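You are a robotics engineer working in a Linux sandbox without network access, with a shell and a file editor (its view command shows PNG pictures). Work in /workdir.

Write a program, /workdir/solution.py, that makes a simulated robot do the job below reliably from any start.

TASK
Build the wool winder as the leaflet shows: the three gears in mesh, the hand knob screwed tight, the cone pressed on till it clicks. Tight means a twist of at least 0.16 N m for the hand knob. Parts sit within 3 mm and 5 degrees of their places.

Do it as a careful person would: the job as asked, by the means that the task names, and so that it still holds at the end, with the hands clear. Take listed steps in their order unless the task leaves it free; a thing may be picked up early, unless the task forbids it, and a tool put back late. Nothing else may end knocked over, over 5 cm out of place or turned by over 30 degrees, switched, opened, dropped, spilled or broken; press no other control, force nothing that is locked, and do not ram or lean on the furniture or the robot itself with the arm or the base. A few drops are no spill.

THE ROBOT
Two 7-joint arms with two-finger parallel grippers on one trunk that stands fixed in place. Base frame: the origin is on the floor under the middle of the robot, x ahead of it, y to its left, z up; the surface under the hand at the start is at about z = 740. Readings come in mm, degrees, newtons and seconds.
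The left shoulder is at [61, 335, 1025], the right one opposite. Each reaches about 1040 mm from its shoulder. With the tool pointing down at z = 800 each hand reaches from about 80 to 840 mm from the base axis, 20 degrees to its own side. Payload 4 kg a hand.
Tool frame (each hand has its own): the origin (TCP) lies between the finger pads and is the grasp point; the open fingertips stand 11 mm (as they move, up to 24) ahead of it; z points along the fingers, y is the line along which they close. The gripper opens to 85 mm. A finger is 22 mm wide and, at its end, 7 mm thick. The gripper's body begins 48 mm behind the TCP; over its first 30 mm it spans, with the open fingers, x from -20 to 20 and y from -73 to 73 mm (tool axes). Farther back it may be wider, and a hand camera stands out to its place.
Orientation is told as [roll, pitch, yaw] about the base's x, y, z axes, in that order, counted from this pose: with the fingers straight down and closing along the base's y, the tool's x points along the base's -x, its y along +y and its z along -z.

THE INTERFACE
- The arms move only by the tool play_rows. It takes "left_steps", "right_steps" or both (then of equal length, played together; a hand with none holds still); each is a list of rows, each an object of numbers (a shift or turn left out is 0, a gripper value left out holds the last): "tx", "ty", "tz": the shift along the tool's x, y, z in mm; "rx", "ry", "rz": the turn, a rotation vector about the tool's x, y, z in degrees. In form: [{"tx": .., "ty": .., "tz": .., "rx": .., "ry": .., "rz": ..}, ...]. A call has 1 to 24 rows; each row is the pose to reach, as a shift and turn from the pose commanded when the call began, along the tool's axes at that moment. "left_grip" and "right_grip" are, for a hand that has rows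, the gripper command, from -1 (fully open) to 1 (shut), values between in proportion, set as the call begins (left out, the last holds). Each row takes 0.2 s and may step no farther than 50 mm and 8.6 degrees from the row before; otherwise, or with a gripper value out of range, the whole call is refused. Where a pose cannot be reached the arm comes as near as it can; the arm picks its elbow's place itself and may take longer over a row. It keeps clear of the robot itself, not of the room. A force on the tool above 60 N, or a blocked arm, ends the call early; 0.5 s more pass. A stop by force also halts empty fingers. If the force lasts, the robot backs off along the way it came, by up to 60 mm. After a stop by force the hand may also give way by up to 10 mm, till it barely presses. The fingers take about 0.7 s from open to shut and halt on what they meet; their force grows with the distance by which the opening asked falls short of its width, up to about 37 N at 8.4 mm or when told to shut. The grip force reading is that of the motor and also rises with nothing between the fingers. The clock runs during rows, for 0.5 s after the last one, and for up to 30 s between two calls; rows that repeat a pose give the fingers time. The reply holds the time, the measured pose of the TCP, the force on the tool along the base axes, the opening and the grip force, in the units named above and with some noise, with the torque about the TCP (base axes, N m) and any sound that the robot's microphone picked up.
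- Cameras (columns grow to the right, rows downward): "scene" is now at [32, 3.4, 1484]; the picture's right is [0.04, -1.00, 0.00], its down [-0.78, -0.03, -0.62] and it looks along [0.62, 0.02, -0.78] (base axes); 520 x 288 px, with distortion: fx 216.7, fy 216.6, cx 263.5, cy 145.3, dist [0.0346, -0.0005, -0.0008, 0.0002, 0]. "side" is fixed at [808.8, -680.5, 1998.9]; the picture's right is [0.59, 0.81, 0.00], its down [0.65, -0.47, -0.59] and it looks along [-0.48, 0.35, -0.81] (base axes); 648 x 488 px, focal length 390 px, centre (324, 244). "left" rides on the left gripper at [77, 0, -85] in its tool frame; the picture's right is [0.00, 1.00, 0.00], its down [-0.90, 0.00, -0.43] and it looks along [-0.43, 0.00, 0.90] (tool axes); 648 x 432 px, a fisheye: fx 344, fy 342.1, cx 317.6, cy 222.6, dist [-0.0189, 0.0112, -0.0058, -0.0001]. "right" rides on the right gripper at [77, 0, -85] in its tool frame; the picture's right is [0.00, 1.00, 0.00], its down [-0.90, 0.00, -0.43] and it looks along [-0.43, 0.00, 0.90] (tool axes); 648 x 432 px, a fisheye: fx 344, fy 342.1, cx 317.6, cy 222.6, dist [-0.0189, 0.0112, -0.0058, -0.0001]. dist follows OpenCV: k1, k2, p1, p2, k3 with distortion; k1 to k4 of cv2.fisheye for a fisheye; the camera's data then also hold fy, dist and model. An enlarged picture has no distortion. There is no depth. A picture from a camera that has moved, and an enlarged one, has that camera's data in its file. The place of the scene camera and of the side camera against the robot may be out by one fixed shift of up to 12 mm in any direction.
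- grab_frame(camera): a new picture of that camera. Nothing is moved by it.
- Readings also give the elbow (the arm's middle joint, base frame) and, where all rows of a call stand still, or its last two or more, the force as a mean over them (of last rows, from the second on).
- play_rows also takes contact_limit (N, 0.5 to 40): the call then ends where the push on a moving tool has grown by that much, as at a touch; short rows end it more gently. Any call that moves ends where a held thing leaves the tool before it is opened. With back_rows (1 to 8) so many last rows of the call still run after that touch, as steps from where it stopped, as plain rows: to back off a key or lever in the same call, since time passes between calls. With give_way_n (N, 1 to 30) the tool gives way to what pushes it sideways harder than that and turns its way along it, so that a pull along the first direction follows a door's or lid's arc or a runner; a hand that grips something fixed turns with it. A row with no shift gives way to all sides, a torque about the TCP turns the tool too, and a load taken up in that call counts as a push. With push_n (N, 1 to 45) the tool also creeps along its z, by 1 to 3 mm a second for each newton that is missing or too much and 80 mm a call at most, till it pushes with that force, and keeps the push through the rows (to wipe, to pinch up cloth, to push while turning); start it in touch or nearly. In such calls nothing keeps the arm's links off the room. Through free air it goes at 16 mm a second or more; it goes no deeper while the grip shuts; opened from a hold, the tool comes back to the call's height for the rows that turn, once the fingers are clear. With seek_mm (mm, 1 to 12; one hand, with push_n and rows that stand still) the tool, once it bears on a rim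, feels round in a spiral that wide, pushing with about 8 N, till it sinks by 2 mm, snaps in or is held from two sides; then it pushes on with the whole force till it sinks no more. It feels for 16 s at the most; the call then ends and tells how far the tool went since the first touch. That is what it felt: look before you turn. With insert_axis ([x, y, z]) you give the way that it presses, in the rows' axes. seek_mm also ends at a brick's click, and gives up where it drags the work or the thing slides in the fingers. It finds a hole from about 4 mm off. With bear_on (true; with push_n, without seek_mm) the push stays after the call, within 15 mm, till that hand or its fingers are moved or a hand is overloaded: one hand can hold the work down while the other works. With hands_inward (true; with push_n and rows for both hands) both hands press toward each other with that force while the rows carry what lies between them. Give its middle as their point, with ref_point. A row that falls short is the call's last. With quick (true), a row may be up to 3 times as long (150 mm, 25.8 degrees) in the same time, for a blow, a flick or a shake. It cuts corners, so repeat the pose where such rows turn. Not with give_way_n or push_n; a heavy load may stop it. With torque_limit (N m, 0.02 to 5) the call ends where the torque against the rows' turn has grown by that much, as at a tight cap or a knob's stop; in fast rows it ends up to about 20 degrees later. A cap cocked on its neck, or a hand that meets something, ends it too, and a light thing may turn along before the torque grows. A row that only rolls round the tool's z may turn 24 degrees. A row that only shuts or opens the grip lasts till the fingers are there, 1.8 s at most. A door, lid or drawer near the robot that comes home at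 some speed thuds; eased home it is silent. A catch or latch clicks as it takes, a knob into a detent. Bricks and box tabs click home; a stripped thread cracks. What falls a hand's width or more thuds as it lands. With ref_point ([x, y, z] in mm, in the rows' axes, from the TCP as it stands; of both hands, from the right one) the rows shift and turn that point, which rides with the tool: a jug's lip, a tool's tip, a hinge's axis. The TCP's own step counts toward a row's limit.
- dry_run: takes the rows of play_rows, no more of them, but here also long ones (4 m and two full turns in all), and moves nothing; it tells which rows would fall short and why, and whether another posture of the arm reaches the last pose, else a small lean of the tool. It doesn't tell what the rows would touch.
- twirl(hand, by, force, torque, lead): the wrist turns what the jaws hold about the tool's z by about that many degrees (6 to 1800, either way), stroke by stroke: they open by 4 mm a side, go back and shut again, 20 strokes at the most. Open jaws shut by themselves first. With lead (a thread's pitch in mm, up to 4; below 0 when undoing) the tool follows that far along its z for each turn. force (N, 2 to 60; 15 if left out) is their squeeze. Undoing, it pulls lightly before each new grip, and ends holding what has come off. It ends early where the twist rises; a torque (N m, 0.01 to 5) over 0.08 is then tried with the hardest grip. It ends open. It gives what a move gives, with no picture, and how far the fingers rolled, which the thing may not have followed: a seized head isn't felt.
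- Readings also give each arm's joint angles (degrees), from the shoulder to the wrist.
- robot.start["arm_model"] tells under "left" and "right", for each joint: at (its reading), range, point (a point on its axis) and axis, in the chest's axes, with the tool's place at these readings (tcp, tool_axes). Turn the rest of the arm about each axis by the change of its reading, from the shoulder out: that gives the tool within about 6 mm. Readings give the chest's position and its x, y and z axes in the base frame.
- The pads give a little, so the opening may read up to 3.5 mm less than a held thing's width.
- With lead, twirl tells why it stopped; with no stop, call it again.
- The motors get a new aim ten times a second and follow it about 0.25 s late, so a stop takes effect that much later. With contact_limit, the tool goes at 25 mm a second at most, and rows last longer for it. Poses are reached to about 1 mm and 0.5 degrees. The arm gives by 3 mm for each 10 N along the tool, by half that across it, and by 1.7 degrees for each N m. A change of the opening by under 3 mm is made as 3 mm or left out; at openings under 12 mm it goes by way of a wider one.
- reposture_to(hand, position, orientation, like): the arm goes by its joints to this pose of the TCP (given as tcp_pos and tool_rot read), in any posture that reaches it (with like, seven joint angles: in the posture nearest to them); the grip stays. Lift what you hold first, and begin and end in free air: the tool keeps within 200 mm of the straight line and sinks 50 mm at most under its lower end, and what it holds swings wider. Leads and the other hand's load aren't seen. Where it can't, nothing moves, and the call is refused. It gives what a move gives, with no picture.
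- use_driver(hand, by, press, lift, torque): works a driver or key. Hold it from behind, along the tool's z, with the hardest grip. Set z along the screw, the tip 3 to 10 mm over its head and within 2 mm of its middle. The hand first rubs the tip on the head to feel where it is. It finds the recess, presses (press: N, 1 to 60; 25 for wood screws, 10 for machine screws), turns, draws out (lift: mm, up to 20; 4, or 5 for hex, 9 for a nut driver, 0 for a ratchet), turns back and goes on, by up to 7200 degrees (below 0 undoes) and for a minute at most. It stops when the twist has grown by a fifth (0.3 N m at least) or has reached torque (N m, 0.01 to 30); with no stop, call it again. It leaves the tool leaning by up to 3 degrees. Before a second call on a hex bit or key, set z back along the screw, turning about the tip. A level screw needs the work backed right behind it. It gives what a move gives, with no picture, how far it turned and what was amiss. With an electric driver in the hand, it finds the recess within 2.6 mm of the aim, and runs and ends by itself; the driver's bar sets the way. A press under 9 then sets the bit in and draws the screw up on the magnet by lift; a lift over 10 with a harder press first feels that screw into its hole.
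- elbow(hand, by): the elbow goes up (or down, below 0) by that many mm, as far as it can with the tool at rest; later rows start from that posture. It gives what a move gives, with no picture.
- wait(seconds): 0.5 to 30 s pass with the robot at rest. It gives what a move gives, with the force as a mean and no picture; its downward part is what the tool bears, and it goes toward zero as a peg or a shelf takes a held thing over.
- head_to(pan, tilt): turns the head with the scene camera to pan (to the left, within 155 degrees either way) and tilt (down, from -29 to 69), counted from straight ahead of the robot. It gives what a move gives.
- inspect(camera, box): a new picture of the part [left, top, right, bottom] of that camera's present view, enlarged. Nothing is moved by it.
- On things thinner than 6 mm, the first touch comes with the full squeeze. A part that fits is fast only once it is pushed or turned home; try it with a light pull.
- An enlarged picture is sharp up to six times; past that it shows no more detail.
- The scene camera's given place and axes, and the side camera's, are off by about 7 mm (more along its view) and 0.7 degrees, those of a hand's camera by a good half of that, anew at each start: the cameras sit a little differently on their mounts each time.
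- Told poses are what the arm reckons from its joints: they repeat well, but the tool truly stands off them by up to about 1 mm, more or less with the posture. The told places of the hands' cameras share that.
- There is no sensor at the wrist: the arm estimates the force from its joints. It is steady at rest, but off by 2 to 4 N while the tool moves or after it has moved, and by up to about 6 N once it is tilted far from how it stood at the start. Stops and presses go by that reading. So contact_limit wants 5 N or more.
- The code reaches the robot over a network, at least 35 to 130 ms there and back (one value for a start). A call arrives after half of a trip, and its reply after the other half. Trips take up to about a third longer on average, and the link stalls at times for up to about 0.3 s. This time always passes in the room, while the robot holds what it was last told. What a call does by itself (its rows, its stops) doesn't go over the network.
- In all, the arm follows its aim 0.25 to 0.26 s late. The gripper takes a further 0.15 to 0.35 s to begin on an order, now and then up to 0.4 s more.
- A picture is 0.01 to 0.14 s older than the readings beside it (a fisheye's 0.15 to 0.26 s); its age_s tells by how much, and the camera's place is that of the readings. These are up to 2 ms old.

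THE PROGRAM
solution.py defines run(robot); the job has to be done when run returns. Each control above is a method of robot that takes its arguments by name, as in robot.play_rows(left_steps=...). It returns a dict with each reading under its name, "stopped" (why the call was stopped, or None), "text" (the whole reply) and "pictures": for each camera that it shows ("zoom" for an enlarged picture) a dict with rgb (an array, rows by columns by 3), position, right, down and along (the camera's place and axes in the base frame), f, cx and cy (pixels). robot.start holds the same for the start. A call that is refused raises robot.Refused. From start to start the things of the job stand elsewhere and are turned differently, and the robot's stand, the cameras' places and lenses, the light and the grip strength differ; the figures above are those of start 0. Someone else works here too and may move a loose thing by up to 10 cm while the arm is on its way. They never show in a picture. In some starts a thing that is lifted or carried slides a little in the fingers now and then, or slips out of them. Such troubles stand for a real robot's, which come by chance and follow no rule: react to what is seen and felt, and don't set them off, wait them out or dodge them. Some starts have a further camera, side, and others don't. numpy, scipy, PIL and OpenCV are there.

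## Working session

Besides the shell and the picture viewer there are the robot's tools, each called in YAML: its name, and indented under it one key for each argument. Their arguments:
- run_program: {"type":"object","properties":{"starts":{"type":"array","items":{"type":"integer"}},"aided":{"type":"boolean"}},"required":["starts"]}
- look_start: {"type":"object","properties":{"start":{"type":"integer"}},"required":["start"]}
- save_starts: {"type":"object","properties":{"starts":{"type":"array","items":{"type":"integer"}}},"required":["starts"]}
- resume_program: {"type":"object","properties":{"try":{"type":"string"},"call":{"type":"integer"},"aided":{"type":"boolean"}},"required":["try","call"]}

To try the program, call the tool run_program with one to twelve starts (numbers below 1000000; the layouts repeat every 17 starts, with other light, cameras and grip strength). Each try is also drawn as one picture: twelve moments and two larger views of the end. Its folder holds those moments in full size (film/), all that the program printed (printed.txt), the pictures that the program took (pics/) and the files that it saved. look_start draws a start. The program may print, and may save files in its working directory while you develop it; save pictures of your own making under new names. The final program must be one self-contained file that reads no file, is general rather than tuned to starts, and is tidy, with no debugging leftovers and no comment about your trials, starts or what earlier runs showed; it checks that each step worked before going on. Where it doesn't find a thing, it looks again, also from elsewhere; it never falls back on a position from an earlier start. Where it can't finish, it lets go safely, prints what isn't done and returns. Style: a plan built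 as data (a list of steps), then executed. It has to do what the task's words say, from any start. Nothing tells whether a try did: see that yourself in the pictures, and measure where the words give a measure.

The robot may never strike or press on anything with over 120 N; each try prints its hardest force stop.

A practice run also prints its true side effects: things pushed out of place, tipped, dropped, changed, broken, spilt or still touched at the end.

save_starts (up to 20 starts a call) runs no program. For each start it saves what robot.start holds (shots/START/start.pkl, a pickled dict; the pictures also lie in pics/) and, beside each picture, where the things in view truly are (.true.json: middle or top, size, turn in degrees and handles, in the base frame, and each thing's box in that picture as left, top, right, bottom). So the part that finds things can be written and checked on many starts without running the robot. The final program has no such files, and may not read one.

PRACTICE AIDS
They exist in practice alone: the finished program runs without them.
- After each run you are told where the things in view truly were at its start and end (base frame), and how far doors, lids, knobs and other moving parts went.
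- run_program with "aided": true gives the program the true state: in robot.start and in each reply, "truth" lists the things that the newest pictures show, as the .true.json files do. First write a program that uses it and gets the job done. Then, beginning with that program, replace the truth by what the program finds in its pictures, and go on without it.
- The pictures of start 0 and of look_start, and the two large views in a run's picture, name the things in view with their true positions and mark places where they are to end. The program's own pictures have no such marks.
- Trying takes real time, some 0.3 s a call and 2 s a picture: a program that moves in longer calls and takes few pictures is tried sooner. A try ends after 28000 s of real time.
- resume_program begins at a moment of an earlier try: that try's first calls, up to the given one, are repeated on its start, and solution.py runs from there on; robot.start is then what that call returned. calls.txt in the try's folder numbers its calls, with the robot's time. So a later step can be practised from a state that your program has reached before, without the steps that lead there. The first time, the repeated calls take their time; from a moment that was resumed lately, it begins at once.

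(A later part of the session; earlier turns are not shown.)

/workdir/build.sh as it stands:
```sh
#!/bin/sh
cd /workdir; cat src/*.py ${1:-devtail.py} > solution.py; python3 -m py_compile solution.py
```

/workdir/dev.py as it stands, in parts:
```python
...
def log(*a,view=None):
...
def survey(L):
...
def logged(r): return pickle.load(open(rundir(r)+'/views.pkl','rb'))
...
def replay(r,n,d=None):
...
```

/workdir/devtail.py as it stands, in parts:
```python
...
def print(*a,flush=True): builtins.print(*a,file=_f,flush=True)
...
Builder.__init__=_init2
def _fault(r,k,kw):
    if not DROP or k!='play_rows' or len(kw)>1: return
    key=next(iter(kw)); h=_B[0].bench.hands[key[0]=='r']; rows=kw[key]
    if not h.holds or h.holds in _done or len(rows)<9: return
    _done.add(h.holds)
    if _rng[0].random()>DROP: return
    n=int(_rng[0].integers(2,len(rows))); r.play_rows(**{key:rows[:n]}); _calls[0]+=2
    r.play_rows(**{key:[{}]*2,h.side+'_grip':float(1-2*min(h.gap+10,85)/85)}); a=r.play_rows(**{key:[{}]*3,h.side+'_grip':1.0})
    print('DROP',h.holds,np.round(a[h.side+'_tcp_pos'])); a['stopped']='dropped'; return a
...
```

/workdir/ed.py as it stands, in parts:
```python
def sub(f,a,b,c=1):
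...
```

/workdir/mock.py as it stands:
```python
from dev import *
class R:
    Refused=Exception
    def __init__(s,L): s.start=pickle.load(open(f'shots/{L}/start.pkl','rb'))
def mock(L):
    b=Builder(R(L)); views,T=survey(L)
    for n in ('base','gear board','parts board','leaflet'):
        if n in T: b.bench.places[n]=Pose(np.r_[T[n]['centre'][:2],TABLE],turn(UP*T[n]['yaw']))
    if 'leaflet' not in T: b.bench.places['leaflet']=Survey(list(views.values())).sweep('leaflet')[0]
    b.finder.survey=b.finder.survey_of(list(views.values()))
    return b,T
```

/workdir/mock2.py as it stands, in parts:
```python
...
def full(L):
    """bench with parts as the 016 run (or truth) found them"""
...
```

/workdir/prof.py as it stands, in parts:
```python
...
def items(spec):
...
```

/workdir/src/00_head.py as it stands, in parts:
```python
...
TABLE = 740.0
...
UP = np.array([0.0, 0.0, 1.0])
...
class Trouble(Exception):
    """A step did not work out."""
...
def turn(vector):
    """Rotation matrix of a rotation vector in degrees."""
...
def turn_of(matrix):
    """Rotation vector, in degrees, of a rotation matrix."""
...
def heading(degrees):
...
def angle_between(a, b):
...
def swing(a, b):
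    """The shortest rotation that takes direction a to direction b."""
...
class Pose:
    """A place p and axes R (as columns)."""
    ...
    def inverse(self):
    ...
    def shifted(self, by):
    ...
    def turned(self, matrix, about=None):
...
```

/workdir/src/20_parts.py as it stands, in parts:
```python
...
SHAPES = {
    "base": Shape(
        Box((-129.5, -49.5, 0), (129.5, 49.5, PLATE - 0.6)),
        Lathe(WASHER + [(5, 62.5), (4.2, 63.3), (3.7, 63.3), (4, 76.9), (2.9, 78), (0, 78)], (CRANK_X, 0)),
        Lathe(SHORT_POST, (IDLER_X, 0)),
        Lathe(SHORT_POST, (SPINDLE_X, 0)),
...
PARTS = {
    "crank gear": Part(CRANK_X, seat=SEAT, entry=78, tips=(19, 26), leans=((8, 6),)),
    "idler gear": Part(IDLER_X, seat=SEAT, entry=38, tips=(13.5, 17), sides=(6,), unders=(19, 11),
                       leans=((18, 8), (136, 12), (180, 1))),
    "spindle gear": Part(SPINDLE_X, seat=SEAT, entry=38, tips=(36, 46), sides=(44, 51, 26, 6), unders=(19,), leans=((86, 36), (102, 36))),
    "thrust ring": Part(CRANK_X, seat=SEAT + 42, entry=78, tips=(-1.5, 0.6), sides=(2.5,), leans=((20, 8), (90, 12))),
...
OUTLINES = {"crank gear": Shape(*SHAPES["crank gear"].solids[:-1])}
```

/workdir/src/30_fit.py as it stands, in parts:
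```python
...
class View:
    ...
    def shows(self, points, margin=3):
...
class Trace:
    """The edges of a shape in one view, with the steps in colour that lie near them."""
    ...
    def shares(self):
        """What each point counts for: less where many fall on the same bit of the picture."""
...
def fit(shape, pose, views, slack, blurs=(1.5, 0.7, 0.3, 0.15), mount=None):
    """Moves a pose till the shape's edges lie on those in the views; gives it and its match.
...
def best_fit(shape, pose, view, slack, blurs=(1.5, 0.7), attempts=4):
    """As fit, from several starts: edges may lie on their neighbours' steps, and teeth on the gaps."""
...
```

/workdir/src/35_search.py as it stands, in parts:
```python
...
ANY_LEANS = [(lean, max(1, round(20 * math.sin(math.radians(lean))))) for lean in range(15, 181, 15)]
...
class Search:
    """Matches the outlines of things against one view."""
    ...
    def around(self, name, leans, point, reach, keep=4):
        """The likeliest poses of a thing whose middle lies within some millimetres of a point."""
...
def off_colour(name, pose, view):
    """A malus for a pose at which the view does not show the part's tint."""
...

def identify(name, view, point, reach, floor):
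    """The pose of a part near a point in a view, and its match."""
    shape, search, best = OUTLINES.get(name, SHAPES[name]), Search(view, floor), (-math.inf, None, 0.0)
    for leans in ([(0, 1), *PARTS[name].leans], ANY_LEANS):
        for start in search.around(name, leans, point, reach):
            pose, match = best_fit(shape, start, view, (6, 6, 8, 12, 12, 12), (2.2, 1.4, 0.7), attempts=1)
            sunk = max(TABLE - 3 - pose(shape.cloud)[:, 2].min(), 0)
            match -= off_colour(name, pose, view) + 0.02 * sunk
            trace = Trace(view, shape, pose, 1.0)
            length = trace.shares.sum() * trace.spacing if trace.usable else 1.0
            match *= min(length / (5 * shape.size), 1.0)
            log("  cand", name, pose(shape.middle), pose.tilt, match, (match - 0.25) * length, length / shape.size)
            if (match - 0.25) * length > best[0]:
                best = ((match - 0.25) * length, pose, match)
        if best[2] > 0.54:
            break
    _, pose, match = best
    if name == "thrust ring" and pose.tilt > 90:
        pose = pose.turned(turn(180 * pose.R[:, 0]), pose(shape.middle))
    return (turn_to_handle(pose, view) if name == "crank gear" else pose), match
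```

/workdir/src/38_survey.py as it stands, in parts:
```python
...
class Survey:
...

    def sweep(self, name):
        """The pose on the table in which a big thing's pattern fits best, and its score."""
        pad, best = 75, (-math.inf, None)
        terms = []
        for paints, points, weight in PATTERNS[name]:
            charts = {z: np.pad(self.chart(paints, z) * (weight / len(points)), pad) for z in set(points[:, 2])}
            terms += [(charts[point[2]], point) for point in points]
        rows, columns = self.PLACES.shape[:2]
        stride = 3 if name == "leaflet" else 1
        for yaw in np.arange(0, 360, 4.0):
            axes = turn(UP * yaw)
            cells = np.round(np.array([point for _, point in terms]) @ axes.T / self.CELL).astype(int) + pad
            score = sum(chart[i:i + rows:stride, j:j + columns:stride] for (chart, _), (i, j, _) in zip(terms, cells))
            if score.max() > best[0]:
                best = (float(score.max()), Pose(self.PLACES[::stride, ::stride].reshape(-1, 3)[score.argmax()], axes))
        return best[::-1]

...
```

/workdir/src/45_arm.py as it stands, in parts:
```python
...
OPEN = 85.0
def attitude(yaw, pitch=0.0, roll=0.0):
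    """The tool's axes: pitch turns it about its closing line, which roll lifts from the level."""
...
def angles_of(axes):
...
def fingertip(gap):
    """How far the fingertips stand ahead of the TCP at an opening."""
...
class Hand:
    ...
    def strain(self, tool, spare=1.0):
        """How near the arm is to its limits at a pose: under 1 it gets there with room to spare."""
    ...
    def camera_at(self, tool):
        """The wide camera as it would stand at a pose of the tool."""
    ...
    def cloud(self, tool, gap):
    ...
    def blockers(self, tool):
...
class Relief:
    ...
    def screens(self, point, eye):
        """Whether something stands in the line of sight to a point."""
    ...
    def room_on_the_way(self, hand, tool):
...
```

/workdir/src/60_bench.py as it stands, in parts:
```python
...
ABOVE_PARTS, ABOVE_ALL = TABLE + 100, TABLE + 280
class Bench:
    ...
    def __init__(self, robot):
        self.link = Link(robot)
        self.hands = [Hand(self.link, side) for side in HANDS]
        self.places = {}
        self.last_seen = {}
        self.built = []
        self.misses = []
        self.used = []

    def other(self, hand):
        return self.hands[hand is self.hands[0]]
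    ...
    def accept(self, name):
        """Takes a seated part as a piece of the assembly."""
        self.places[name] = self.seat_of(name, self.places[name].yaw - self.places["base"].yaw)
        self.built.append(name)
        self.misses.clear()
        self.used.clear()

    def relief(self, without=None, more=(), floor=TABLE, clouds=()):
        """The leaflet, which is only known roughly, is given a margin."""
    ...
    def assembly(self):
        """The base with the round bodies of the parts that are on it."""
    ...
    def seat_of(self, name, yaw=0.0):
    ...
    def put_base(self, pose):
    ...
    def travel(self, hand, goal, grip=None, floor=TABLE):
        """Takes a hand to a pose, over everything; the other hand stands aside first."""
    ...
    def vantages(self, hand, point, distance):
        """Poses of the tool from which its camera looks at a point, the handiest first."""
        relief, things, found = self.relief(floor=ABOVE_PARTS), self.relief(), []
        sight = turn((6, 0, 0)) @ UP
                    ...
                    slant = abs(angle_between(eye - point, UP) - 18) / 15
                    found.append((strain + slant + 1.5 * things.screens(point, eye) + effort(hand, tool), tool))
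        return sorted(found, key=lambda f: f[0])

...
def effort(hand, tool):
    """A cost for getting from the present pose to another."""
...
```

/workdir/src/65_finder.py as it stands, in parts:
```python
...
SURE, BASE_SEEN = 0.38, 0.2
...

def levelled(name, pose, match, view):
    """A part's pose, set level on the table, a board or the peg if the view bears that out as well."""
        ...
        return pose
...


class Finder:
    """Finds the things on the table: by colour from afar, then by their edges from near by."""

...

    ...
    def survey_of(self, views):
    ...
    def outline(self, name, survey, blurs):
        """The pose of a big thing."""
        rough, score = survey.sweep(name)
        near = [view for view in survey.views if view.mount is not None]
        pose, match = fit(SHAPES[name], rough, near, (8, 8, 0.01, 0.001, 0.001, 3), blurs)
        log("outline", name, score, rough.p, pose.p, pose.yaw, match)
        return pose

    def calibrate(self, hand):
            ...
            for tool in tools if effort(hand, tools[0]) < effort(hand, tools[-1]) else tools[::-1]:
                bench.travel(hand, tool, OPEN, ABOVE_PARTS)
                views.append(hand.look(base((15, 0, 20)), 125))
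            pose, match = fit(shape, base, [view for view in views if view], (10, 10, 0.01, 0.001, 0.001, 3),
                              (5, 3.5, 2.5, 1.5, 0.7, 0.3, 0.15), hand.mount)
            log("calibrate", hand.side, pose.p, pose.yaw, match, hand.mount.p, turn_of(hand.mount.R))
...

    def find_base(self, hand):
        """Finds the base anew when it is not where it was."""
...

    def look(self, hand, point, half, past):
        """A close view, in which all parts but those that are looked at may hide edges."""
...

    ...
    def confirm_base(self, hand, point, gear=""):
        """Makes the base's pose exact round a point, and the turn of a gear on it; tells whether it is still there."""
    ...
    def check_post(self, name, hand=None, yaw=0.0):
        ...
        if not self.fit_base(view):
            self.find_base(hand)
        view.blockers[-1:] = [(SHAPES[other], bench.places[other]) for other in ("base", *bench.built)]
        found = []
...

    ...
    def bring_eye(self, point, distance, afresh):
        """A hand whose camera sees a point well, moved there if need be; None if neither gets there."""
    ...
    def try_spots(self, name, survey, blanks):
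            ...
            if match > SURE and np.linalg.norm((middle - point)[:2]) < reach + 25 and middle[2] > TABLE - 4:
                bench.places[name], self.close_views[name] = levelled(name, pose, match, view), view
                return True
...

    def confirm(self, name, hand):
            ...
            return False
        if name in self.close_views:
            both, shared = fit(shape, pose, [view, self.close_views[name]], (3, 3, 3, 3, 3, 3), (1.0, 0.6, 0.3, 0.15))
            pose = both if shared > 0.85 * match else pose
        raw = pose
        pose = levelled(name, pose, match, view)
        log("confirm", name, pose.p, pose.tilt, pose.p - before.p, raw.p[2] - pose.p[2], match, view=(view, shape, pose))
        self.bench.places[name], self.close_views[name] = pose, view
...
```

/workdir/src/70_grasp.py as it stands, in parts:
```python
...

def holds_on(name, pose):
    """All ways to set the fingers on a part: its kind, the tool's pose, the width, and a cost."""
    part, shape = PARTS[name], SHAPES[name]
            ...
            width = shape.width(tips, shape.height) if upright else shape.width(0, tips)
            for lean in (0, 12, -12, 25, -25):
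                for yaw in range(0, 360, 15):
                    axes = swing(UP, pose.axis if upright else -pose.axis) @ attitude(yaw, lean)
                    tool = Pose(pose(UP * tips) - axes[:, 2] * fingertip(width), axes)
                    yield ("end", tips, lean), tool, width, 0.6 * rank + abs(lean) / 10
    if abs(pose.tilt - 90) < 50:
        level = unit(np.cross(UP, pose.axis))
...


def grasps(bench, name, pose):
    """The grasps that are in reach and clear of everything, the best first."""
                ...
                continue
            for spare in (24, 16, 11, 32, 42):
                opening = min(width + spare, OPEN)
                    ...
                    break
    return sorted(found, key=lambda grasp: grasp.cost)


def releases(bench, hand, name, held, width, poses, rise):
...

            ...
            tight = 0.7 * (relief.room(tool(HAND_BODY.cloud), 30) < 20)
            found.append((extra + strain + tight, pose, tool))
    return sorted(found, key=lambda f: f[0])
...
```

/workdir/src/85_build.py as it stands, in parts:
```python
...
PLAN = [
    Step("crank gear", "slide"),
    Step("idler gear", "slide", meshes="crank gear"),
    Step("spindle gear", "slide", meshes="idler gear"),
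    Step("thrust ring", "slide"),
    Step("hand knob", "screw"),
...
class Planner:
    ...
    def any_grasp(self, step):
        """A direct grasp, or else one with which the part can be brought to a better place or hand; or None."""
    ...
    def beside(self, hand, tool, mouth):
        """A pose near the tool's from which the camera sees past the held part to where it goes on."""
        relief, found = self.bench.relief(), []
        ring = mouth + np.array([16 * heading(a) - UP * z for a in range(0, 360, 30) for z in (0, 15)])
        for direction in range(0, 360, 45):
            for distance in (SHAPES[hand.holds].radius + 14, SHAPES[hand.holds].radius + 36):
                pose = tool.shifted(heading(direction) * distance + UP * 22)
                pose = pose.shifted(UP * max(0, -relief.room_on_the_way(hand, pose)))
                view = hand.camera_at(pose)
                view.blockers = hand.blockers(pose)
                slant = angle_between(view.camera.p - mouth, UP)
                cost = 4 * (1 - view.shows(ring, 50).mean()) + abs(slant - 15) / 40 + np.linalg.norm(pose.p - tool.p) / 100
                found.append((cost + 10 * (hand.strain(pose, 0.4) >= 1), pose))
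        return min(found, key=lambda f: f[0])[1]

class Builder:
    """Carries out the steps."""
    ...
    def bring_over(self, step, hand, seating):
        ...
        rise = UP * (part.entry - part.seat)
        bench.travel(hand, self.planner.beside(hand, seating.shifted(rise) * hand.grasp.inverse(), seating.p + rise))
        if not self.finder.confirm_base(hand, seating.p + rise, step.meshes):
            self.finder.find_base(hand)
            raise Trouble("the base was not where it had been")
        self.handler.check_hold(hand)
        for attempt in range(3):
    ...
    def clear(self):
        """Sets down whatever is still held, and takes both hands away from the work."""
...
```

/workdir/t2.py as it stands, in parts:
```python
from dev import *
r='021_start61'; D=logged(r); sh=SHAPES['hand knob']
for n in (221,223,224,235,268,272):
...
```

```bash
cd /workdir; cat ed.py; python3 - <<'E'
from ed import sub
# evidence and flipped twin
sub('35','''def identify(name, view, point, reach, floor):
    """The pose of a part near a point in a view, and its match."""
    shape, search, best = OUTLINES.get(name, SHAPES[name]), Search(view, floor), (-math.inf, None, 0.0)
    for leans in ([(0, 1), *PARTS[name].leans], ANY_LEANS):
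        for start in search.around(name, leans, point, reach):
            pose, match = best_fit(shape, start, view, (6, 6, 8, 12, 12, 12), (2.2, 1.4, 0.7), attempts=1)
            sunk = max(TABLE - 3 - pose(shape.cloud)[:, 2].min(), 0)
            match -= off_colour(name, pose, view) + 0.02 * sunk
            trace = Trace(view, shape, pose, 1.0)
            length = trace.shares.sum() * trace.spacing if trace.usable else 1.0
            match *= min(length / (5 * shape.size), 1.0)
            log("  cand", name, pose(shape.middle), pose.tilt, match, (match - 0.25) * length, length / shape.size)
            if (match - 0.25) * length > best[0]:
                best = ((match - 0.25) * length, pose, match)
        if best[2] > 0.54:
            break
    _, pose, match = best
''','''def weighed(name, pose, match, view):
    """A fitted pose, what speaks for it along all its edges, and its match less what is amiss with it."""
    shape = OUTLINES.get(name, SHAPES[name])
    trace = Trace(view, shape, pose, 1.0)
    length = trace.shares.sum() * trace.spacing if trace.usable else 1.0
    sunk = max(TABLE - 3 - pose(shape.cloud)[:, 2].min(), 0)
    match = (match - off_colour(name, pose, view) - 0.02 * sunk) * min(length / (5 * shape.size), 1.0)
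    log("  cand", name, pose(shape.middle), pose.tilt, match, (match - 0.25) * length, length / shape.size)
    return pose, (match - 0.25) * length * (0.88 if pose.tilt > 120 else 1.0), match


def either_way_up(name, pose, match, view):
    """The likelier of a fitted pose and its twin that is turned over about its widest rim, with its match."""
    shape = OUTLINES.get(name, SHAPES[name])
    if name == "thrust ring":
        return (pose.turned(turn(180 * pose.R[:, 0]), pose(shape.middle)) if pose.tilt > 90 else pose), match
    rim = shape.cloud[np.hypot(*shape.cloud[:, :2].T) > 0.97 * shape.radius, 2]
    twin = pose.turned(turn(180 * pose.R[:, 0]), pose(UP * (rim.min() + rim.max()) / 2))
    rivals = (pose, match), best_fit(shape, twin, view, (4, 4, 4, 6, 6, 6), attempts=1)
    return max(rivals, key=lambda rival: weighed(name, *rival, view)[1])


def identify(name, view, point, reach, floor):
    """The pose of a part near a point in a view, and its match."""
    shape, search, found = OUTLINES.get(name, SHAPES[name]), Search(view, floor), []
    for leans in ([(0, 1), *PARTS[name].leans], ANY_LEANS):
        fits = [best_fit(shape, start, view, (6, 6, 8, 12, 12, 12), (2.2, 1.4, 0.7), attempts=1)
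                for start in search.around(name, leans, point, reach)]
        likeliest = max(fits, key=lambda fitted: weighed(name, *fitted, view)[1])
        found.append(weighed(name, *either_way_up(name, *likeliest, view), view))
        if found[-1][2] > 0.54:
            break
    pose, _, match = max(found, key=lambda f: f[1])
''')
sub('35','''    if name == "thrust ring" and pose.tilt > 90:
        pose = pose.turned(turn(180 * pose.R[:, 0]), pose(shape.middle))
    return (turn_to''','''    return (turn_to''')

# sweep near a known pose
sub('38','''    def sweep(self, name):
        """The pose on the table in which a big thing's pattern fits best, and its score."""''','''    def sweep(self, name, near=None):
        """The pose on the table, near a former one if that is given, in which a big thing's pattern fits best."""''')
sub('38','''        for yaw in np.arange(0, 360, 4.0):
''','''        places = self.PLACES[::stride, ::stride]
        afar = np.linalg.norm(places - near.p, axis=-1) > 130 if near else 0
        for yaw in near.yaw + np.arange(-40, 41, 4.0) if near else np.arange(0, 360, 4.0):
''')
sub('38','''for (chart, _), (i, j, _) in zip(terms, cells))
            if score.max() > best[0]:
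                best = (float(score.max()), Pose(self.PLACES[::stride, ::stride].reshape(-1, 3)[score.argmax()], axes))
        return best[::-1]''','''for (chart, _), (i, j, _) in zip(terms, cells)) - afar
            if score.max() > best[0]:
                best = (score.max(), Pose(places.reshape(-1, 3)[score.argmax()], axes))
        return best[1]''')
sub('65','''        rough, score = survey.sweep(name)
        near = [view for view in survey.views if view.mount is not None]
        pose, match = fit(SHAPES[name], rough, near, (8, 8, 0.01, 0.001, 0.001, 3), blurs)
        log("outline", name, score, rough.p, pose.p, pose.yaw, match)
        return pose''','''        near = [view for view in survey.views if view.mount is not None]
        pose, _ = fit(SHAPES[name], survey.sweep(name), near, (8, 8, 0.01, 0.001, 0.001, 3), blurs)
        log("outline", name, pose.p, pose.yaw, _)
        return pose''')
s=open('src/65_finder.py').read()
a=s.index('    def find_base(self, hand):'); b=s.index('    def look(self, hand, point, half, past):')
s=s[:a]+'''    def find_base(self):
        """Finds the base anew when it does not show where it was."""
        bench, known = self.bench, self.bench.places["base"]
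        for _ in range(3):
            hand = self.bring_eye(known.p, 330, afresh=True)
            if hand is None:
                break
            for start in (known, self.survey_of([hand.look()]).sweep("base", near=known)):
                view = self.look(hand, start.p, 140, past=("base", *bench.built))
                if view:
                    pose, match = fit(bench.assembly(), start, [view], (10, 10, 0.01, 0.001, 0.001, 3), (6, 4, 2.5, 1.5, 0.7, 0.3))
                    log("find base", pose.p, pose.yaw, match, view=(view, bench.assembly(), pose))
                    if match > BASE_SEEN:
                        bench.put_base(pose)
                        return
        raise Trouble("the base was not found")

'''+s[b:]
a=s.index('def levelled('); b=s.index('class Finder:')
s=s[:a]+s[b:]
s=s.replace('''            self.find_base(hand)
        view.blockers[-1:]''','''            self.find_base()
        view.blockers[-1:]''')
s=s.replace("= levelled(name","= self.levelled(name")
s=s.rstrip('\n')+'''

    def levelled(self, name, pose, match, view):
        """A part's pose, set level on what is under it if the view bears that out as well."""
        shape, overturned = SHAPES[name], pose.tilt > 90
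        under = self.bench.relief(name).under(pose(shape.cloud), 2)
        floors, counts = np.unique(np.round(under), return_counts=True)
        foot = pose(UP * shape.height * overturned)
        floor = min(floors[counts >= min(counts.max(), 0.1 * len(under))], key=lambda z: abs(z - foot[2]))
        if 8 < pose.tilt < 172 or abs(foot[2] - floor) > 3.5:
            return pose
        sight = foot - view.camera.p
        start = pose.turned(swing(pose.axis, -UP if overturned else UP), foot).shifted(sight * (floor - foot[2]) / sight[2])
        level, level_match = best_fit(shape, start, view, (3, 3, 0.2, 0.05, 0.05, 3), (1.0, 0.6), attempts=1)
        log("  level", pose.tilt, foot[2] - floor, match, level_match)
        return level if level_match > match - 0.08 else pose
'''
s=s.replace('''        if name in self.close_views:
            both, shared''','''        if name != "crank gear":
            pose, match = either_way_up(name, pose, match, view)
        if name in self.close_views:
            both, shared''')
s=s.replace('''        raw = pose
''','').replace('''pose.p - before.p, raw.p[2] - pose.p[2], match''','''pose.p - before.p, match''')
s=s.replace('''        bench.travel(hand, tool, OPEN, ABOVE_PARTS)
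        return hand
''','''        bench.travel(hand, tool, OPEN, ABOVE_PARTS)
        bench.eyes.append(tool(hand.lens.p))
        return hand
''')
open('src/65_finder.py','w').write(s)
sub('60','''        self.used = []
''','''        self.used = []
        self.eyes = []
''')
sub('60','''        self.misses.clear()
        self.used.clear()
''','''        for tried in (self.misses, self.used, self.eyes):
            tried.clear()
''')
sub('60','''                    found.append((strain + slant + 1.5 * things.screens(point, eye) + effort(hand, tool), tool))''',
'''                    stale = 0.8 * sum(np.linalg.norm(eye - former) < 70 for former in self.eyes)
                    found.append((strain + slant + stale + 1.5 * things.screens(point, eye) + effort(hand, tool), tool))''')

# cramped grasps
sub('70','''def holds_on(name, pose):
    """All ways to set the fingers on a part: its kind, the tool's pose, the width, and a cost."""''','''def holds_on(name, pose, cramped):
    """Ways to set the fingers on a part, more of them if it lies cramped: a kind, the tool's pose, the width, and a cost."""''')
sub('70','''            for lean in (0, 12, -12, 25, -25):
                for yaw in range(0, 360, 15):
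                    axes = swing(UP, pose.axis if upright else -pose.axis) @ attitude(yaw, lean)
                    tool = Pose(pose(UP * tips) - axes[:, 2] * fingertip(width), axes)
                    yield ("end", tips, lean), tool, width, 0.6 * rank + abs(lean) / 10
''','''            yaws, offsets = (np.arange(0, 360, 7.5), (0, 6, -6)) if cramped else (range(0, 360, 15), (0,))
            for lean, yaw, offset in product((0, 12, -12, 25, -25), yaws, offsets):
                axes = swing(UP, pose.axis if upright else -pose.axis) @ attitude(yaw, lean)
                tool = Pose(pose(UP * tips) + axes @ (offset, 0, -fingertip(width)), axes)
                yield ("end", tips, lean, offset), tool, width, 0.6 * rank + abs(lean) / 10 + abs(offset) / 6
''')
sub('70','''def grasps(bench, name, pose):''','''def grasps(bench, name, pose, cramped=False):''')
sub('70','''holds_on(name, pose):
        if bare''','''holds_on(name, pose, cramped):
        if bare''')
sub('70','''            for spare in (24, 16, 11, 32, 42):''','''            for spare in (24, 16, 11, 32, 42) + (6,) * cramped:''')
sub('70','''                    break
    return sorted(found, key=lambda grasp: grasp.cost)''','''                    break
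    if len(found) < 6 and not cramped:
        return grasps(bench, name, pose, cramped=True)
    return sorted(found, key=lambda grasp: grasp.cost)''')
sub('70','''            found.append((extra + strain + tight, pose, tool))''','''            blind = 1.0 * (tool(hand.lens.p)[2] < tool.p[2] + 10)
            found.append((extra + strain + tight + blind, pose, tool))''')

# looking at the post
sub('85','''        """A pose near the tool's from which the camera sees past the held part to where it goes on."""''','''        """A pose, near the tool's if that can be, from which the camera sees past the held part to where it goes on."""''')
sub('85','''        for direction in range(0, 360, 45):
            for distance in (SHAPES[hand.holds].radius + 14, SHAPES[hand.holds].radius + 36):
                pose = tool.shifted(heading(direction) * distance + UP * 22)
                pose = pose.shifted(UP * max(0, -relief.room_on_the_way(hand, pose)))
                view = hand.camera_at(pose)
                view.blockers = hand.blockers(pose)
                slant = angle_between(view.camera.p - mouth, UP)
                cost = 4 * (1 - view.shows(ring, 50).mean()) + abs(slant - 15) / 40 + np.linalg.norm(pose.p - tool.p) / 100
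                found.append((cost + 10 * (hand.strain(pose, 0.4) >= 1), pose))
''','''        poses = [tool.shifted(heading(direction) * (SHAPES[hand.holds].radius + aside) + UP * 22)
                 for direction in range(0, 360, 45) for aside in (14, 36)]
        for pose in poses + [pose for _, pose in self.bench.vantages(hand, mouth, 240)]:
            pose = pose.shifted(UP * max(0, -relief.room_on_the_way(hand, pose)))
            view = hand.camera_at(pose)
            view.blockers = hand.blockers(pose)
            slant = angle_between(view.camera.p - mouth, UP)
            detour = np.linalg.norm(pose.p - tool.p) / 100 + math.sqrt(np.linalg.norm(turn_of(pose.R @ tool.R.T))) / 8
            cost = 4 * (1 - view.shows(ring, 50).mean()) + abs(slant - 15) / 40 + max(slant - 50, 0) / 6 + detour
            found.append((cost + 10 * (hand.strain(pose, 0.4) >= 1), pose))
''')
sub('85','''        bench.travel(hand, self.planner.beside(hand, seating.shifted(rise) * hand.grasp.inverse(), seating.p + rise))
        if not self.finder.confirm_base(hand, seating.p + rise, step.meshes):
            self.finder.find_base(hand)
            raise Trouble("the base was not where it had been")
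''','''        tool = seating.shifted(rise) * hand.grasp.inverse()
        bench.travel(hand, self.planner.beside(hand, tool, seating.p + rise))
        if not self.finder.confirm_base(hand, seating.p + rise, step.meshes):
            self.finder.find_base()
            raise Trouble("the base did not show where it had been")
        if np.linalg.norm(turn_of(hand.aim.R @ tool.R.T)) > 5:
            bench.travel(hand, tool.shifted(UP * 45))
''')
E
sed -i "s/sweep('leaflet')\[0\]/sweep('leaflet')/" mock.py; ./build.sh
cat > t3.py <<'E'
from dev import *
for r,n in (('021_start55',227),('021_start55',236),('021_start61',221)):
    v,name,p,d=replay(r,n); sh=SHAPES[name]; point=[x for x in d['args'] if isinstance(x,np.ndarray)][0]
    pose,m=identify(name,v,point,0.7*sh.size+10,TABLE+6); print('=>',pose(sh.middle),pose.tilt,m,d['truth']['centre'],d['truth']['tilt'])
E
python3 t3.py | grep '=>'
```

```text
def sub(f,a,b,c=1):
    import glob
    f=glob.glob('/workdir/src/%s*'%f)[0]
    s=open(f).read(); assert a in s,(f,a); assert c!=1 or s.count(a)==1,('multiple',f,a); open(f,'w').write(s.replace(a,b))
=> [ 589.67 -138.85  765.33] 25.38560892780616 0.5105090352950483 [591.0, -141.0, 766.0] 25
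=> [ 589.99 -138.54  764.95] 25.43261850829751 0.5222466780423328 [591.0, -141.0, 766.0] 25
=> [609.05 -98.88 747.21] 179.54503099322264 0.5447002018349649 [814.0, 270.0, 780.0] 0
```

```bash
cd /workdir; python3 - <<'E'
from ed import sub
sub('35','''    if name == "thrust ring":
        return (pose.turned(turn(180 * pose.R[:, 0]), pose(shape.middle)) if pose.tilt > 90 else pose), match
''','')
sub('35','''    return (turn_to''','''    if name == "thrust ring" and pose.tilt > 90:
        pose = pose.turned(turn(180 * pose.R[:, 0]), pose(shape.middle))
    return (turn_to''')
sub('65','''        if name != "crank gear":
''','''        if PARTS[name].unders:
''')
s=open('devtail.py').read()
s=s.replace('''def _fault(''','''_rec=Builder.recover; _S=[]
def _rec2(s):
    _S.append(dict(n=_n[0],places={k:(p.p,p.R) for k,p in s.bench.places.items()},built=list(s.bench.built),mounts=[(h.mount.p,h.mount.R) for h in s.bench.hands],
      hands=[(h.holds,h.grasp and (h.grasp.p,h.grasp.R),h.width,(h.pose.p,h.pose.R)) for h in s.bench.hands]))
    pickle.dump(_S,open('snaps.pkl','wb')); _rec(s)
Builder.recover=_rec2
def _fault(''',1)
open('devtail.py','w').write(s)
E
cat > t4.py <<'E'
from mock2 import *
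b,T=full(7); B=b.bench
D=logged('021_start58'); B.places['base']=Pose(*[d for n,d in D.items() if d['what']=='base' and n<244][-1]['pose'])
for n in ('crank gear','idler gear','spindle gear'):
    B.places[n]=B.seat_of(n); B.built.append(n)
p=Pose(*D[244]['pose']); p=Pose((p.p[0],p.p[1],768)); B.places['thrust ring']=p
t=time.time(); G=grasps(B,'thrust ring',p); print(len(G),time.time()-t)
for g in G[:5]: print(g.hand.side,g.kind,angles_of(g.tool.R),g.opening,g.cost)
g=b.planner.any_grasp(PLAN[3]); print(g and (g.kind,g.cost))
E
python3 t4.py
```

```text
8 0.4628269672393799
left ('end', 0.6, 0, 6) [90.  0.  0.] 50.0 3.0625022576036605
right ('end', 0.6, 0, -6) [-90.  -0.  -0.] 50.0 3.0828599052110617
left ('end', 0.6, 0, 6) [97.5  0.   0. ] 50.0 3.084994444553235
right ('end', 0.6, 0, -6) [-82.5  -0.   -0. ] 50.0 3.6635967516321664
right ('end', 0.6, 0, 6) [97.5  0.   0. ] 50.0 3.7090993532087633
(('end', 0.6, 0, 6), np.float64(3.0625022576036605))
```

```bash
cd /workdir; sed -i 's/^DROP=.*/DROP=0.6/' devtail.py; ./build.sh
```

```text
(no output)
```

run_program:
  starts: [52,61,55,58,71,73,74,77]
  aided: true

```text
start 52: the program ran to its end; ended at 1050 s after 396 calls; force stops 0; side effects: none; picture: runs/022_start52/film.png
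truly, at the start (base frame, mm): winder base middle [562.0, -38.0, 779.0], turned 146.0 degrees; large crank gear middle [689.0, 298.0, 769.0], turned -106.0 degrees; idler gear middle [481.0, 358.0, 759.0], turned 82.0 degrees; spindle gear middle [544.0, 116.0, 770.0], turned 80.0 degrees; thrust ring middle [592.0, -341.0, 757.0], turned -89.0 degrees; platter middle [645.0, -245.0, 758.0], turned -89.0 degrees; yarn guide middle [664.0, -316.0, 789.0], turned -55.0 degrees; hand knob middle [429.0, -291.0, 748.0], turned 137.0 degrees; winding cone middle [536.0, -272.0, 764.0], turned -150.0 degrees; winder parts board middle [591.0, -286.0, 752.0], turned -89.0 degrees; gear board middle [595.0, 262.0, 744.0], turned -87.0 degrees
truly, at the end (base frame, mm): winder base middle [562.0, -38.0, 779.0], turned 146.0 degrees; large crank gear middle [619.0, -76.0, 777.0], turned 146.0 degrees; idler gear middle [557.0, -34.0, 768.0], turned 82.0 degrees; spindle gear middle [527.0, -13.0, 786.0], turned 71.0 degrees; thrust ring middle [619.0, -76.0, 800.0], turned -101.0 degrees; platter middle [527.0, -13.0, 795.0], turned -25.0 degrees; yarn guide middle [472.0, 24.0, 797.0], turned 101.0 degrees; hand knob middle [619.0, -76.0, 812.0], turned -92.0 degrees; winding cone middle [527.0, -13.0, 850.0], turned -99.0 degrees
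VERDICT ok
DROP crank gear [650. 141. 860.]
crank gear: the left hand was stopped on its way: dropped
DROP idler gear [583.  -7. 838.]
idler gear: the left hand was stopped on its way: dropped
...
platter: the right hand was stopped on its way: dropped
DROP yarn guide [536. -56. 995.]
yarn guide: the right hand was stopped on its way: dropped

start 61: the program ran to its end; ended at 1163 s after 422 calls; force stops 0; side effects: none; picture: runs/022_start61/film.png
truly, at the start (base frame, mm): winder base middle [672.0, -59.0, 779.0], turned 107.0 degrees; large crank gear middle [588.0, -273.0, 769.0], turned 92.0 degrees; idler gear middle [730.0, -350.0, 760.0], turned 90.0 degrees; spindle gear middle [730.0, -260.0, 778.0], turned 90.0 degrees; thrust ring middle [666.0, 291.0, 757.0], turned 87.0 degrees; platter middle [594.0, 168.0, 758.0], turned 131.0 degrees; yarn guide middle [758.0, 323.0, 789.0], turned -84.0 degrees; hand knob middle [814.0, 270.0, 748.0], turned 76.0 degrees; winding cone middle [738.0, 211.0, 764.0], turned -62.0 degrees; wool winder leaflet middle [396.0, -88.0, 873.0], turned 93.0 degrees; winder parts board middle [663.0, 236.0, 752.0], turned 87.0 degrees
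truly, at the end (base frame, mm): winder base middle [672.0, -59.0, 779.0], turned 107.0 degrees; large crank gear middle [692.0, -124.0, 777.0], turned 105.0 degrees; idler gear middle [670.0, -52.0, 768.0], turned 123.0 degrees; spindle gear middle [659.0, -18.0, 786.0], turned -41.0 degrees; thrust ring middle [692.0, -124.0, 800.0], turned 41.0 degrees; platter middle [659.0, -19.0, 795.0], turned 83.0 degrees; yarn guide middle [757.0, 323.0, 789.0], turned -84.0 degrees; hand knob middle [692.0, -124.0, 812.0], turned 63.0 degrees; winding cone middle [901.0, 101.0, 756.0], turned -3.0 degrees
VERDICT [('winding cone', 285), ('yarn guide', 300)]
DROP crank gear [ 675. -217.  875.]
crank gear: the right hand was stopped on its way: dropped
DROP spindle gear [ 709. -162.  896.]
spindle gear: the right hand was stopped on its way: dropped
...
winding cone: no way to take it was found
winding cone: no way to take it was found
Stopped, gave up on the winding cone. Not done: winding cone, yarn guide

start 55: the program ran to its end; ended at 929 s after 370 calls; force stops 0; side effects: none; picture: runs/022_start55/film.png
truly, at the start (base frame, mm): winder base middle [580.0, -85.0, 779.0], turned 2.0 degrees; large crank gear middle [732.0, 287.0, 769.0], turned -80.0 degrees; idler gear middle [547.0, 298.0, 760.0], turned 52.0 degrees; spindle gear middle [594.0, 41.0, 753.0], turned -171.0 degrees; thrust ring middle [640.0, -380.0, 757.0], turned -90.0 degrees; platter middle [695.0, -285.0, 758.0], turned -90.0 degrees; yarn guide middle [651.0, -418.0, 789.0], turned 1.0 degrees; hand knob middle [501.0, -339.0, 748.0], turned 34.0 degrees; winding cone middle [551.0, -268.0, 764.0], turned 157.0 degrees; winder parts board middle [640.0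, -325.0, 752.0], turned -90.0 degrees; gear board middle [640.0, 202.0, 744.0], turned -92.0 degrees
truly, at the end (base frame, mm): winder base middle [580.0, -85.0, 779.0], turned 2.0 degrees; large crank gear middle [511.0, -87.0, 777.0], turned 2.0 degrees; idler gear middle [587.0, -84.0, 768.0], turned 42.0 degrees; spindle gear middle [623.0, -83.0, 786.0], turned -145.0 degrees; platter middle [623.0, -83.0, 795.0], turned -17.0 degrees; yarn guide middle [689.0, -81.0, 797.0], turned -88.0 degrees; hand knob middle [512.0, -87.0, 812.0], turned 52.0 degrees; winding cone middle [623.0, -83.0, 850.0], turned 40.0 degrees
VERDICT ok
DROP crank gear [673. 212. 839.]
crank gear: the left hand was stopped on its way: dropped
DROP spindle gear [639. -63. 858.]
spindle gear: the right hand was stopped on its way: dropped
...
winding cone: the base did not show where it had been
winding cone: the base did not show where it had been
winding cone: the base did not show where it had been

start 58: the program ran to its end; ended at 1095 s after 413 calls; force stops 0; side effects: none; picture: runs/022_start58/film.png
truly, at the start (base frame, mm): winder base middle [536.0, -8.0, 779.0], turned 177.0 degrees; large crank gear middle [666.0, 360.0, 769.0], turned 18.0 degrees; idler gear middle [515.0, 407.0, 759.0], turned 56.0 degrees; spindle gear middle [538.0, 235.0, 778.0], turned 3.0 degrees; thrust ring middle [590.0, -280.0, 757.0], turned -90.0 degrees; platter middle [607.0, -157.0, 758.0], turned -19.0 degrees; yarn guide middle [705.0, -314.0, 755.0], turned 23.0 degrees; hand knob middle [426.0, -259.0, 748.0], turned -124.0 degrees; winding cone middle [425.0, -148.0, 756.0], turned -67.0 degrees; winder parts board middle [590.0, -225.0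, 752.0], turned -90.0 degrees; gear board middle [603.0, 320.0, 744.0], turned -80.0 degrees
truly, at the end (base frame, mm): winder base middle [536.0, -8.0, 779.0], turned 177.0 degrees; large crank gear middle [604.0, -12.0, 777.0], turned 177.0 degrees; idler gear middle [529.0, -7.0, 768.0], turned -172.0 degrees; spindle gear middle [493.0, -5.0, 786.0], turned -38.0 degrees; platter middle [493.0, -5.0, 795.0], turned 11.0 degrees; yarn guide middle [427.0, -1.0, 797.0], turned 111.0 degrees; hand knob middle [604.0, -12.0, 812.0], turned -126.0 degrees; winding cone middle [493.0, -5.0, 850.0], turned -31.0 degrees
VERDICT ok
DROP crank gear [579. 118. 865.]
crank gear: the left hand was stopped on its way: dropped
DROP idler gear [ 515.  416. 1155.]
idler gear: it has slipped out of the fingers
...
winding cone: it is no longer where it was
DROP yarn guide [481. -95. 893.]
yarn guide: the right hand was stopped on its way: dropped

start 71: the program ran to its end; ended at 775 s after 297 calls; force stops 0; side effects: none; picture: runs/022_start71/film.png
truly, at the start (base frame, mm): winder base middle [592.0, -68.0, 779.0], turned 155.0 degrees; large crank gear middle [721.0, 293.0, 769.0], turned 164.0 degrees; idler gear middle [533.0, 259.0, 760.0], turned -98.0 degrees; spindle gear middle [584.0, 136.0, 778.0], turned -137.0 degrees; thrust ring middle [640.0, -380.0, 757.0], turned -90.0 degrees; platter middle [672.0, -268.0, 758.0], turned 94.0 degrees; yarn guide middle [600.0, -461.0, 749.0], turned -19.0 degrees; hand knob middle [465.0, -372.0, 748.0], turned 68.0 degrees; winding cone middle [555.0, -283.0, 764.0], turned 82.0 degrees; winder parts board middle [640.0, -325.0, 752.0], turned -90.0 degrees; gear board middle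 [643.0, 227.0, 744.0], turned -84.0 degrees
truly, at the end (base frame, mm): winder base middle [591.0, -69.0, 779.0], turned 155.0 degrees; large crank gear middle [653.0, -98.0, 777.0], turned 154.0 degrees; idler gear middle [585.0, -66.0, 768.0], turned -114.0 degrees; spindle gear middle [553.0, -50.0, 786.0], turned -134.0 degrees; platter middle [553.0, -50.0, 795.0], turned 113.0 degrees; yarn guide middle [491.0, -22.0, 797.0], turned -17.0 degrees; hand knob middle [653.0, -98.0, 812.0], turned 72.0 degrees; winding cone middle [553.0, -50.0, 850.0], turned -112.0 degrees
VERDICT ok
DROP spindle gear [561.  28. 856.]
spindle gear: the left hand was stopped on its way: dropped
DROP thrust ring [ 636. -236.  842.]
thrust ring: the right hand was stopped on its way: dropped
DROP winding cone [ 548. -245.  824.]
winding cone: the right hand was stopped on its way: dropped
yarn guide: the base did not show where it had been

start 73: the program ran to its end; ended at 874 s after 329 calls; force stops 0; side effects: none; picture: runs/022_start73/film.png
truly, at the start (base frame, mm): winder base middle [617.0, 25.0, 779.0], turned 153.0 degrees; large crank gear middle [697.0, 285.0, 769.0], turned 149.0 degrees; idler gear middle [540.0, 291.0, 760.0], turned 76.0 degrees; spindle gear middle [669.0, 166.0, 770.0], turned -11.0 degrees; thrust ring middle [664.0, -282.0, 757.0], turned -89.0 degrees; platter middle [705.0, -200.0, 758.0], turned 62.0 degrees; yarn guide middle [707.0, -305.0, 789.0], turned -69.0 degrees; hand knob middle [476.0, -259.0, 748.0], turned 128.0 degrees; winding cone middle [562.0, -169.0, 764.0], turned -173.0 degrees; winder parts board middle [662.0, -227.0, 752.0], turned -89.0 degrees; gear board middle [641.0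, 312.0, 744.0], turned -90.0 degrees; wool winder leaflet middle [917.0, 38.0, 873.0], turned -91.0 degrees
truly, at the end (base frame, mm): winder base middle [617.0, 25.0, 779.0], turned 153.0 degrees; large crank gear middle [677.0, -5.0, 777.0], turned 153.0 degrees; idler gear middle [611.0, 29.0, 768.0], turned 68.0 degrees; spindle gear middle [578.0, 45.0, 786.0], turned 79.0 degrees; thrust ring middle [677.0, -6.0, 800.0], turned 160.0 degrees; platter middle [578.0, 44.0, 795.0], turned 114.0 degrees; yarn guide middle [519.0, 75.0, 797.0], turned 20.0 degrees; hand knob middle [677.0, -5.0, 812.0], turned 62.0 degrees; winding cone middle [578.0, 45.0, 850.0], turned 30.0 degrees
VERDICT ok
spindle gear: it has slipped out of the fingers
DROP spindle gear [591. 122. 844.]
spindle gear: the left hand was stopped on its way: dropped
DROP thrust ring [ 599. -276.  805.]
...
winding cone: the left hand was stopped on its way: dropped
DROP yarn guide [590. -29. 920.]
yarn guide: the right hand was stopped on its way: dropped

start 74: the program ran to its end; ended at 3087 s after 1192 calls; force stops 0; side effects: ww cone on the floor; picture: runs/022_start74/film.png
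truly, at the start (base frame, mm): winder base middle [559.0, 62.0, 779.0], turned -166.0 degrees; large crank gear middle [740.0, 359.0, 769.0], turned 113.0 degrees; idler gear middle [614.0, 348.0, 760.0], turned -36.0 degrees; spindle gear middle [610.0, 277.0, 778.0], turned 101.0 degrees; thrust ring middle [640.0, -280.0, 757.0], turned -90.0 degrees; platter middle [695.0, -185.0, 758.0], turned -90.0 degrees; yarn guide middle [651.0, -329.0, 781.0], turned -141.0 degrees; hand knob middle [492.0, -260.0, 748.0], turned 3.0 degrees; winding cone middle [491.0, -150.0, 760.0], turned 102.0 degrees; gear board middle [638.0, 302.0, 744.0], turned -84.0 degrees; winder parts board middle [640.0, -225.0, 752.0], turned -90.0 degrees
truly, at the end (base frame, mm): winder base middle [559.0, 62.0, 779.0], turned -166.0 degrees; large crank gear middle [625.0, 79.0, 777.0], turned -165.0 degrees; idler gear middle [553.0, 61.0, 768.0], turned -23.0 degrees; spindle gear middle [517.0, 52.0, 786.0], turned 48.0 degrees; thrust ring middle [625.0, 79.0, 800.0], turned 68.0 degrees; platter middle [517.0, 52.0, 795.0], turned -59.0 degrees; yarn guide middle [651.0, -329.0, 781.0], turned -141.0 degrees; hand knob middle [625.0, 79.0, 812.0], turned -63.0 degrees; winding cone middle [-101.0, -232.0, 16.0], turned -111.0 degrees
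VERDICT [('winding cone', 1076), ('yarn guide', 416)]
DROP idler gear [607. 326. 865.]
idler gear: the left hand was stopped on its way: dropped
DROP spindle gear [554. 174. 851.]
spindle gear: the left hand was stopped on its way: dropped
...
winding cone: the winding cone was not found
winding cone: the winding cone was not found
Stopped, gave up on the winding cone. Not done: winding cone, yarn guide

start 77: the program ran to its end; ended at 970 s after 364 calls; force stops 0; side effects: none; picture: runs/022_start77/film.png
truly, at the start (base frame, mm): winder base middle [580.0, 9.0, 779.0], turned -1.0 degrees; large crank gear middle [640.0, 421.0, 769.0], turned -85.0 degrees; idler gear middle [495.0, 453.0, 760.0], turned -20.0 degrees; spindle gear middle [526.0, 273.0, 778.0], turned -13.0 degrees; thrust ring middle [600.0, -234.0, 757.0], turned -96.0 degrees; platter middle [621.0, -142.0, 758.0], turned 106.0 degrees; yarn guide middle [538.0, -262.0, 789.0], turned -69.0 degrees; hand knob middle [434.0, -226.0, 748.0], turned 8.0 degrees; winding cone middle [420.0, -122.0, 756.0], turned 114.0 degrees; winder parts board middle [606.0, -179.0, 752.0], turned -96.0 degrees; gear board middle [590.0, 354.0, 744.0], turned -94.0 degrees
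truly, at the end (base frame, mm): winder base middle [579.0, 9.0, 779.0], turned -1.0 degrees; large crank gear middle [511.0, 10.0, 777.0], turned -1.0 degrees; idler gear middle [587.0, 9.0, 768.0], turned -64.0 degrees; spindle gear middle [623.0, 8.0, 786.0], turned -2.0 degrees; thrust ring middle [511.0, 10.0, 800.0], turned -77.0 degrees; platter middle [623.0, 9.0, 795.0], turned 127.0 degrees; yarn guide middle [538.0, -262.0, 789.0], turned -69.0 degrees; hand knob middle [511.0, 10.0, 812.0], turned 10.0 degrees; winding cone middle [581.0, -40.0, 772.0], turned -124.0 degrees; gear board middle [590.0, 354.0, 744.0], turned -94.0 degrees
VERDICT [('winding cone', 101), ('yarn guide', 309)]
DROP crank gear [566. 268. 870.]
crank gear: the left hand was stopped on its way: dropped
DROP idler gear [495. 453. 947.]
idler gear: it has slipped out of the fingers
...
winding cone: no way to take it was found
winding cone: no way to take it was found
Stopped, gave up on the winding cone. Not done: winding cone, yarn guide
```

```bash
cd /workdir; for r in 52 61 55 58 71 73 74 77; do echo "== $r"; grep -v '^[# ]' runs/022_start$r/log.txt | grep -vE 'in place|VERDICT|dropped' | cut -c1-110 | uniq -c; done
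```

```text
== 52
      1 DROP crank gear [650. 141. 860.]
      1 DROP idler gear [583.  -7. 838.]
      1 DROP spindle gear [537.  78. 848.]
      1 DROP hand knob [ 461. -256.  819.]
      1 DROP platter [ 621. -152.  869.]
      1 DROP yarn guide [536. -56. 995.]
      1 CPU 123 s, calls 396, t 1050, rss 427 MB
== 61
      1 DROP crank gear [ 675. -217.  875.]
      1 DROP spindle gear [ 709. -162.  896.]
      1 DROP thrust ring [670. 253. 821.]
      1 DROP hand knob [576. -59. 798.]
      1 platter: it is no longer where it was
      1 DROP platter [660.  38. 870.]
      1 DROP winding cone [673.  84. 861.]
     16 winding cone: no way to take it was found
      1 Stopped, gave up on the winding cone. Not done: winding cone, yarn guide
      1 CPU 184 s, calls 422, t 1163, rss 395 MB
== 55
      1 DROP crank gear [673. 212. 839.]
      1 DROP spindle gear [639. -63. 858.]
      1 DROP thrust ring [ 566. -182.  853.]
      1 DROP platter [ 593. -121.  867.]
      1 DROP winding cone [ 560. -225.  853.]
      3 winding cone: the base did not show where it had been
      1 CPU 113 s, calls 370, t 929, rss 390 MB
== 58
      1 DROP crank gear [579. 118. 865.]
      1 DROP idler gear [ 515.  416. 1155.]
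      1 idler gear: it has slipped out of the fingers
      1 DROP spindle gear [523. 165. 849.]
      1 DROP thrust ring [583. -31. 862.]
      1 DROP platter [488. -51. 866.]
      1 DROP winding cone [447. -79. 858.]
      1 winding cone: it is no longer where it was
      1 DROP yarn guide [481. -95. 893.]
      1 CPU 153 s, calls 413, t 1095, rss 414 MB
== 71
      1 DROP spindle gear [561.  28. 856.]
      1 DROP thrust ring [ 636. -236.  842.]
      1 DROP winding cone [ 548. -245.  824.]
      1 yarn guide: the base did not show where it had been
      1 CPU 82 s, calls 297, t 775, rss 389 MB
== 73
      1 spindle gear: it has slipped out of the fingers
      1 DROP spindle gear [591. 122. 844.]
      1 DROP thrust ring [ 599. -276.  805.]
      1 DROP winding cone [572. -15. 931.]
      1 DROP yarn guide [590. -29. 920.]
      1 CPU 103 s, calls 329, t 874, rss 390 MB
== 74
      1 DROP idler gear [607. 326. 865.]
      1 DROP spindle gear [554. 174. 851.]
      1 platter: it is no longer where it was
      1 DROP platter [490.  14. 868.]
      1 DROP winding cone [507.  -2. 931.]
     16 winding cone: the winding cone was not found
      1 Stopped, gave up on the winding cone. Not done: winding cone, yarn guide
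      1 CPU 368 s, calls 1192, t 3087, rss 445 MB
== 77
      1 DROP crank gear [566. 268. 870.]
      1 DROP idler gear [495. 453. 947.]
      1 idler gear: it has slipped out of the fingers
      1 DROP spindle gear [568. 184. 850.]
      1 spindle gear: it is no longer where it was
      1 DROP thrust ring [ 583. -191.  825.]
      1 DROP platter [608. -79. 837.]
      1 DROP winding cone [587. -11. 946.]
     16 winding cone: no way to take it was found
      1 Stopped, gave up on the winding cone. Not done: winding cone, yarn guide
      1 CPU 189 s, calls 364, t 970, rss 397 MB
```

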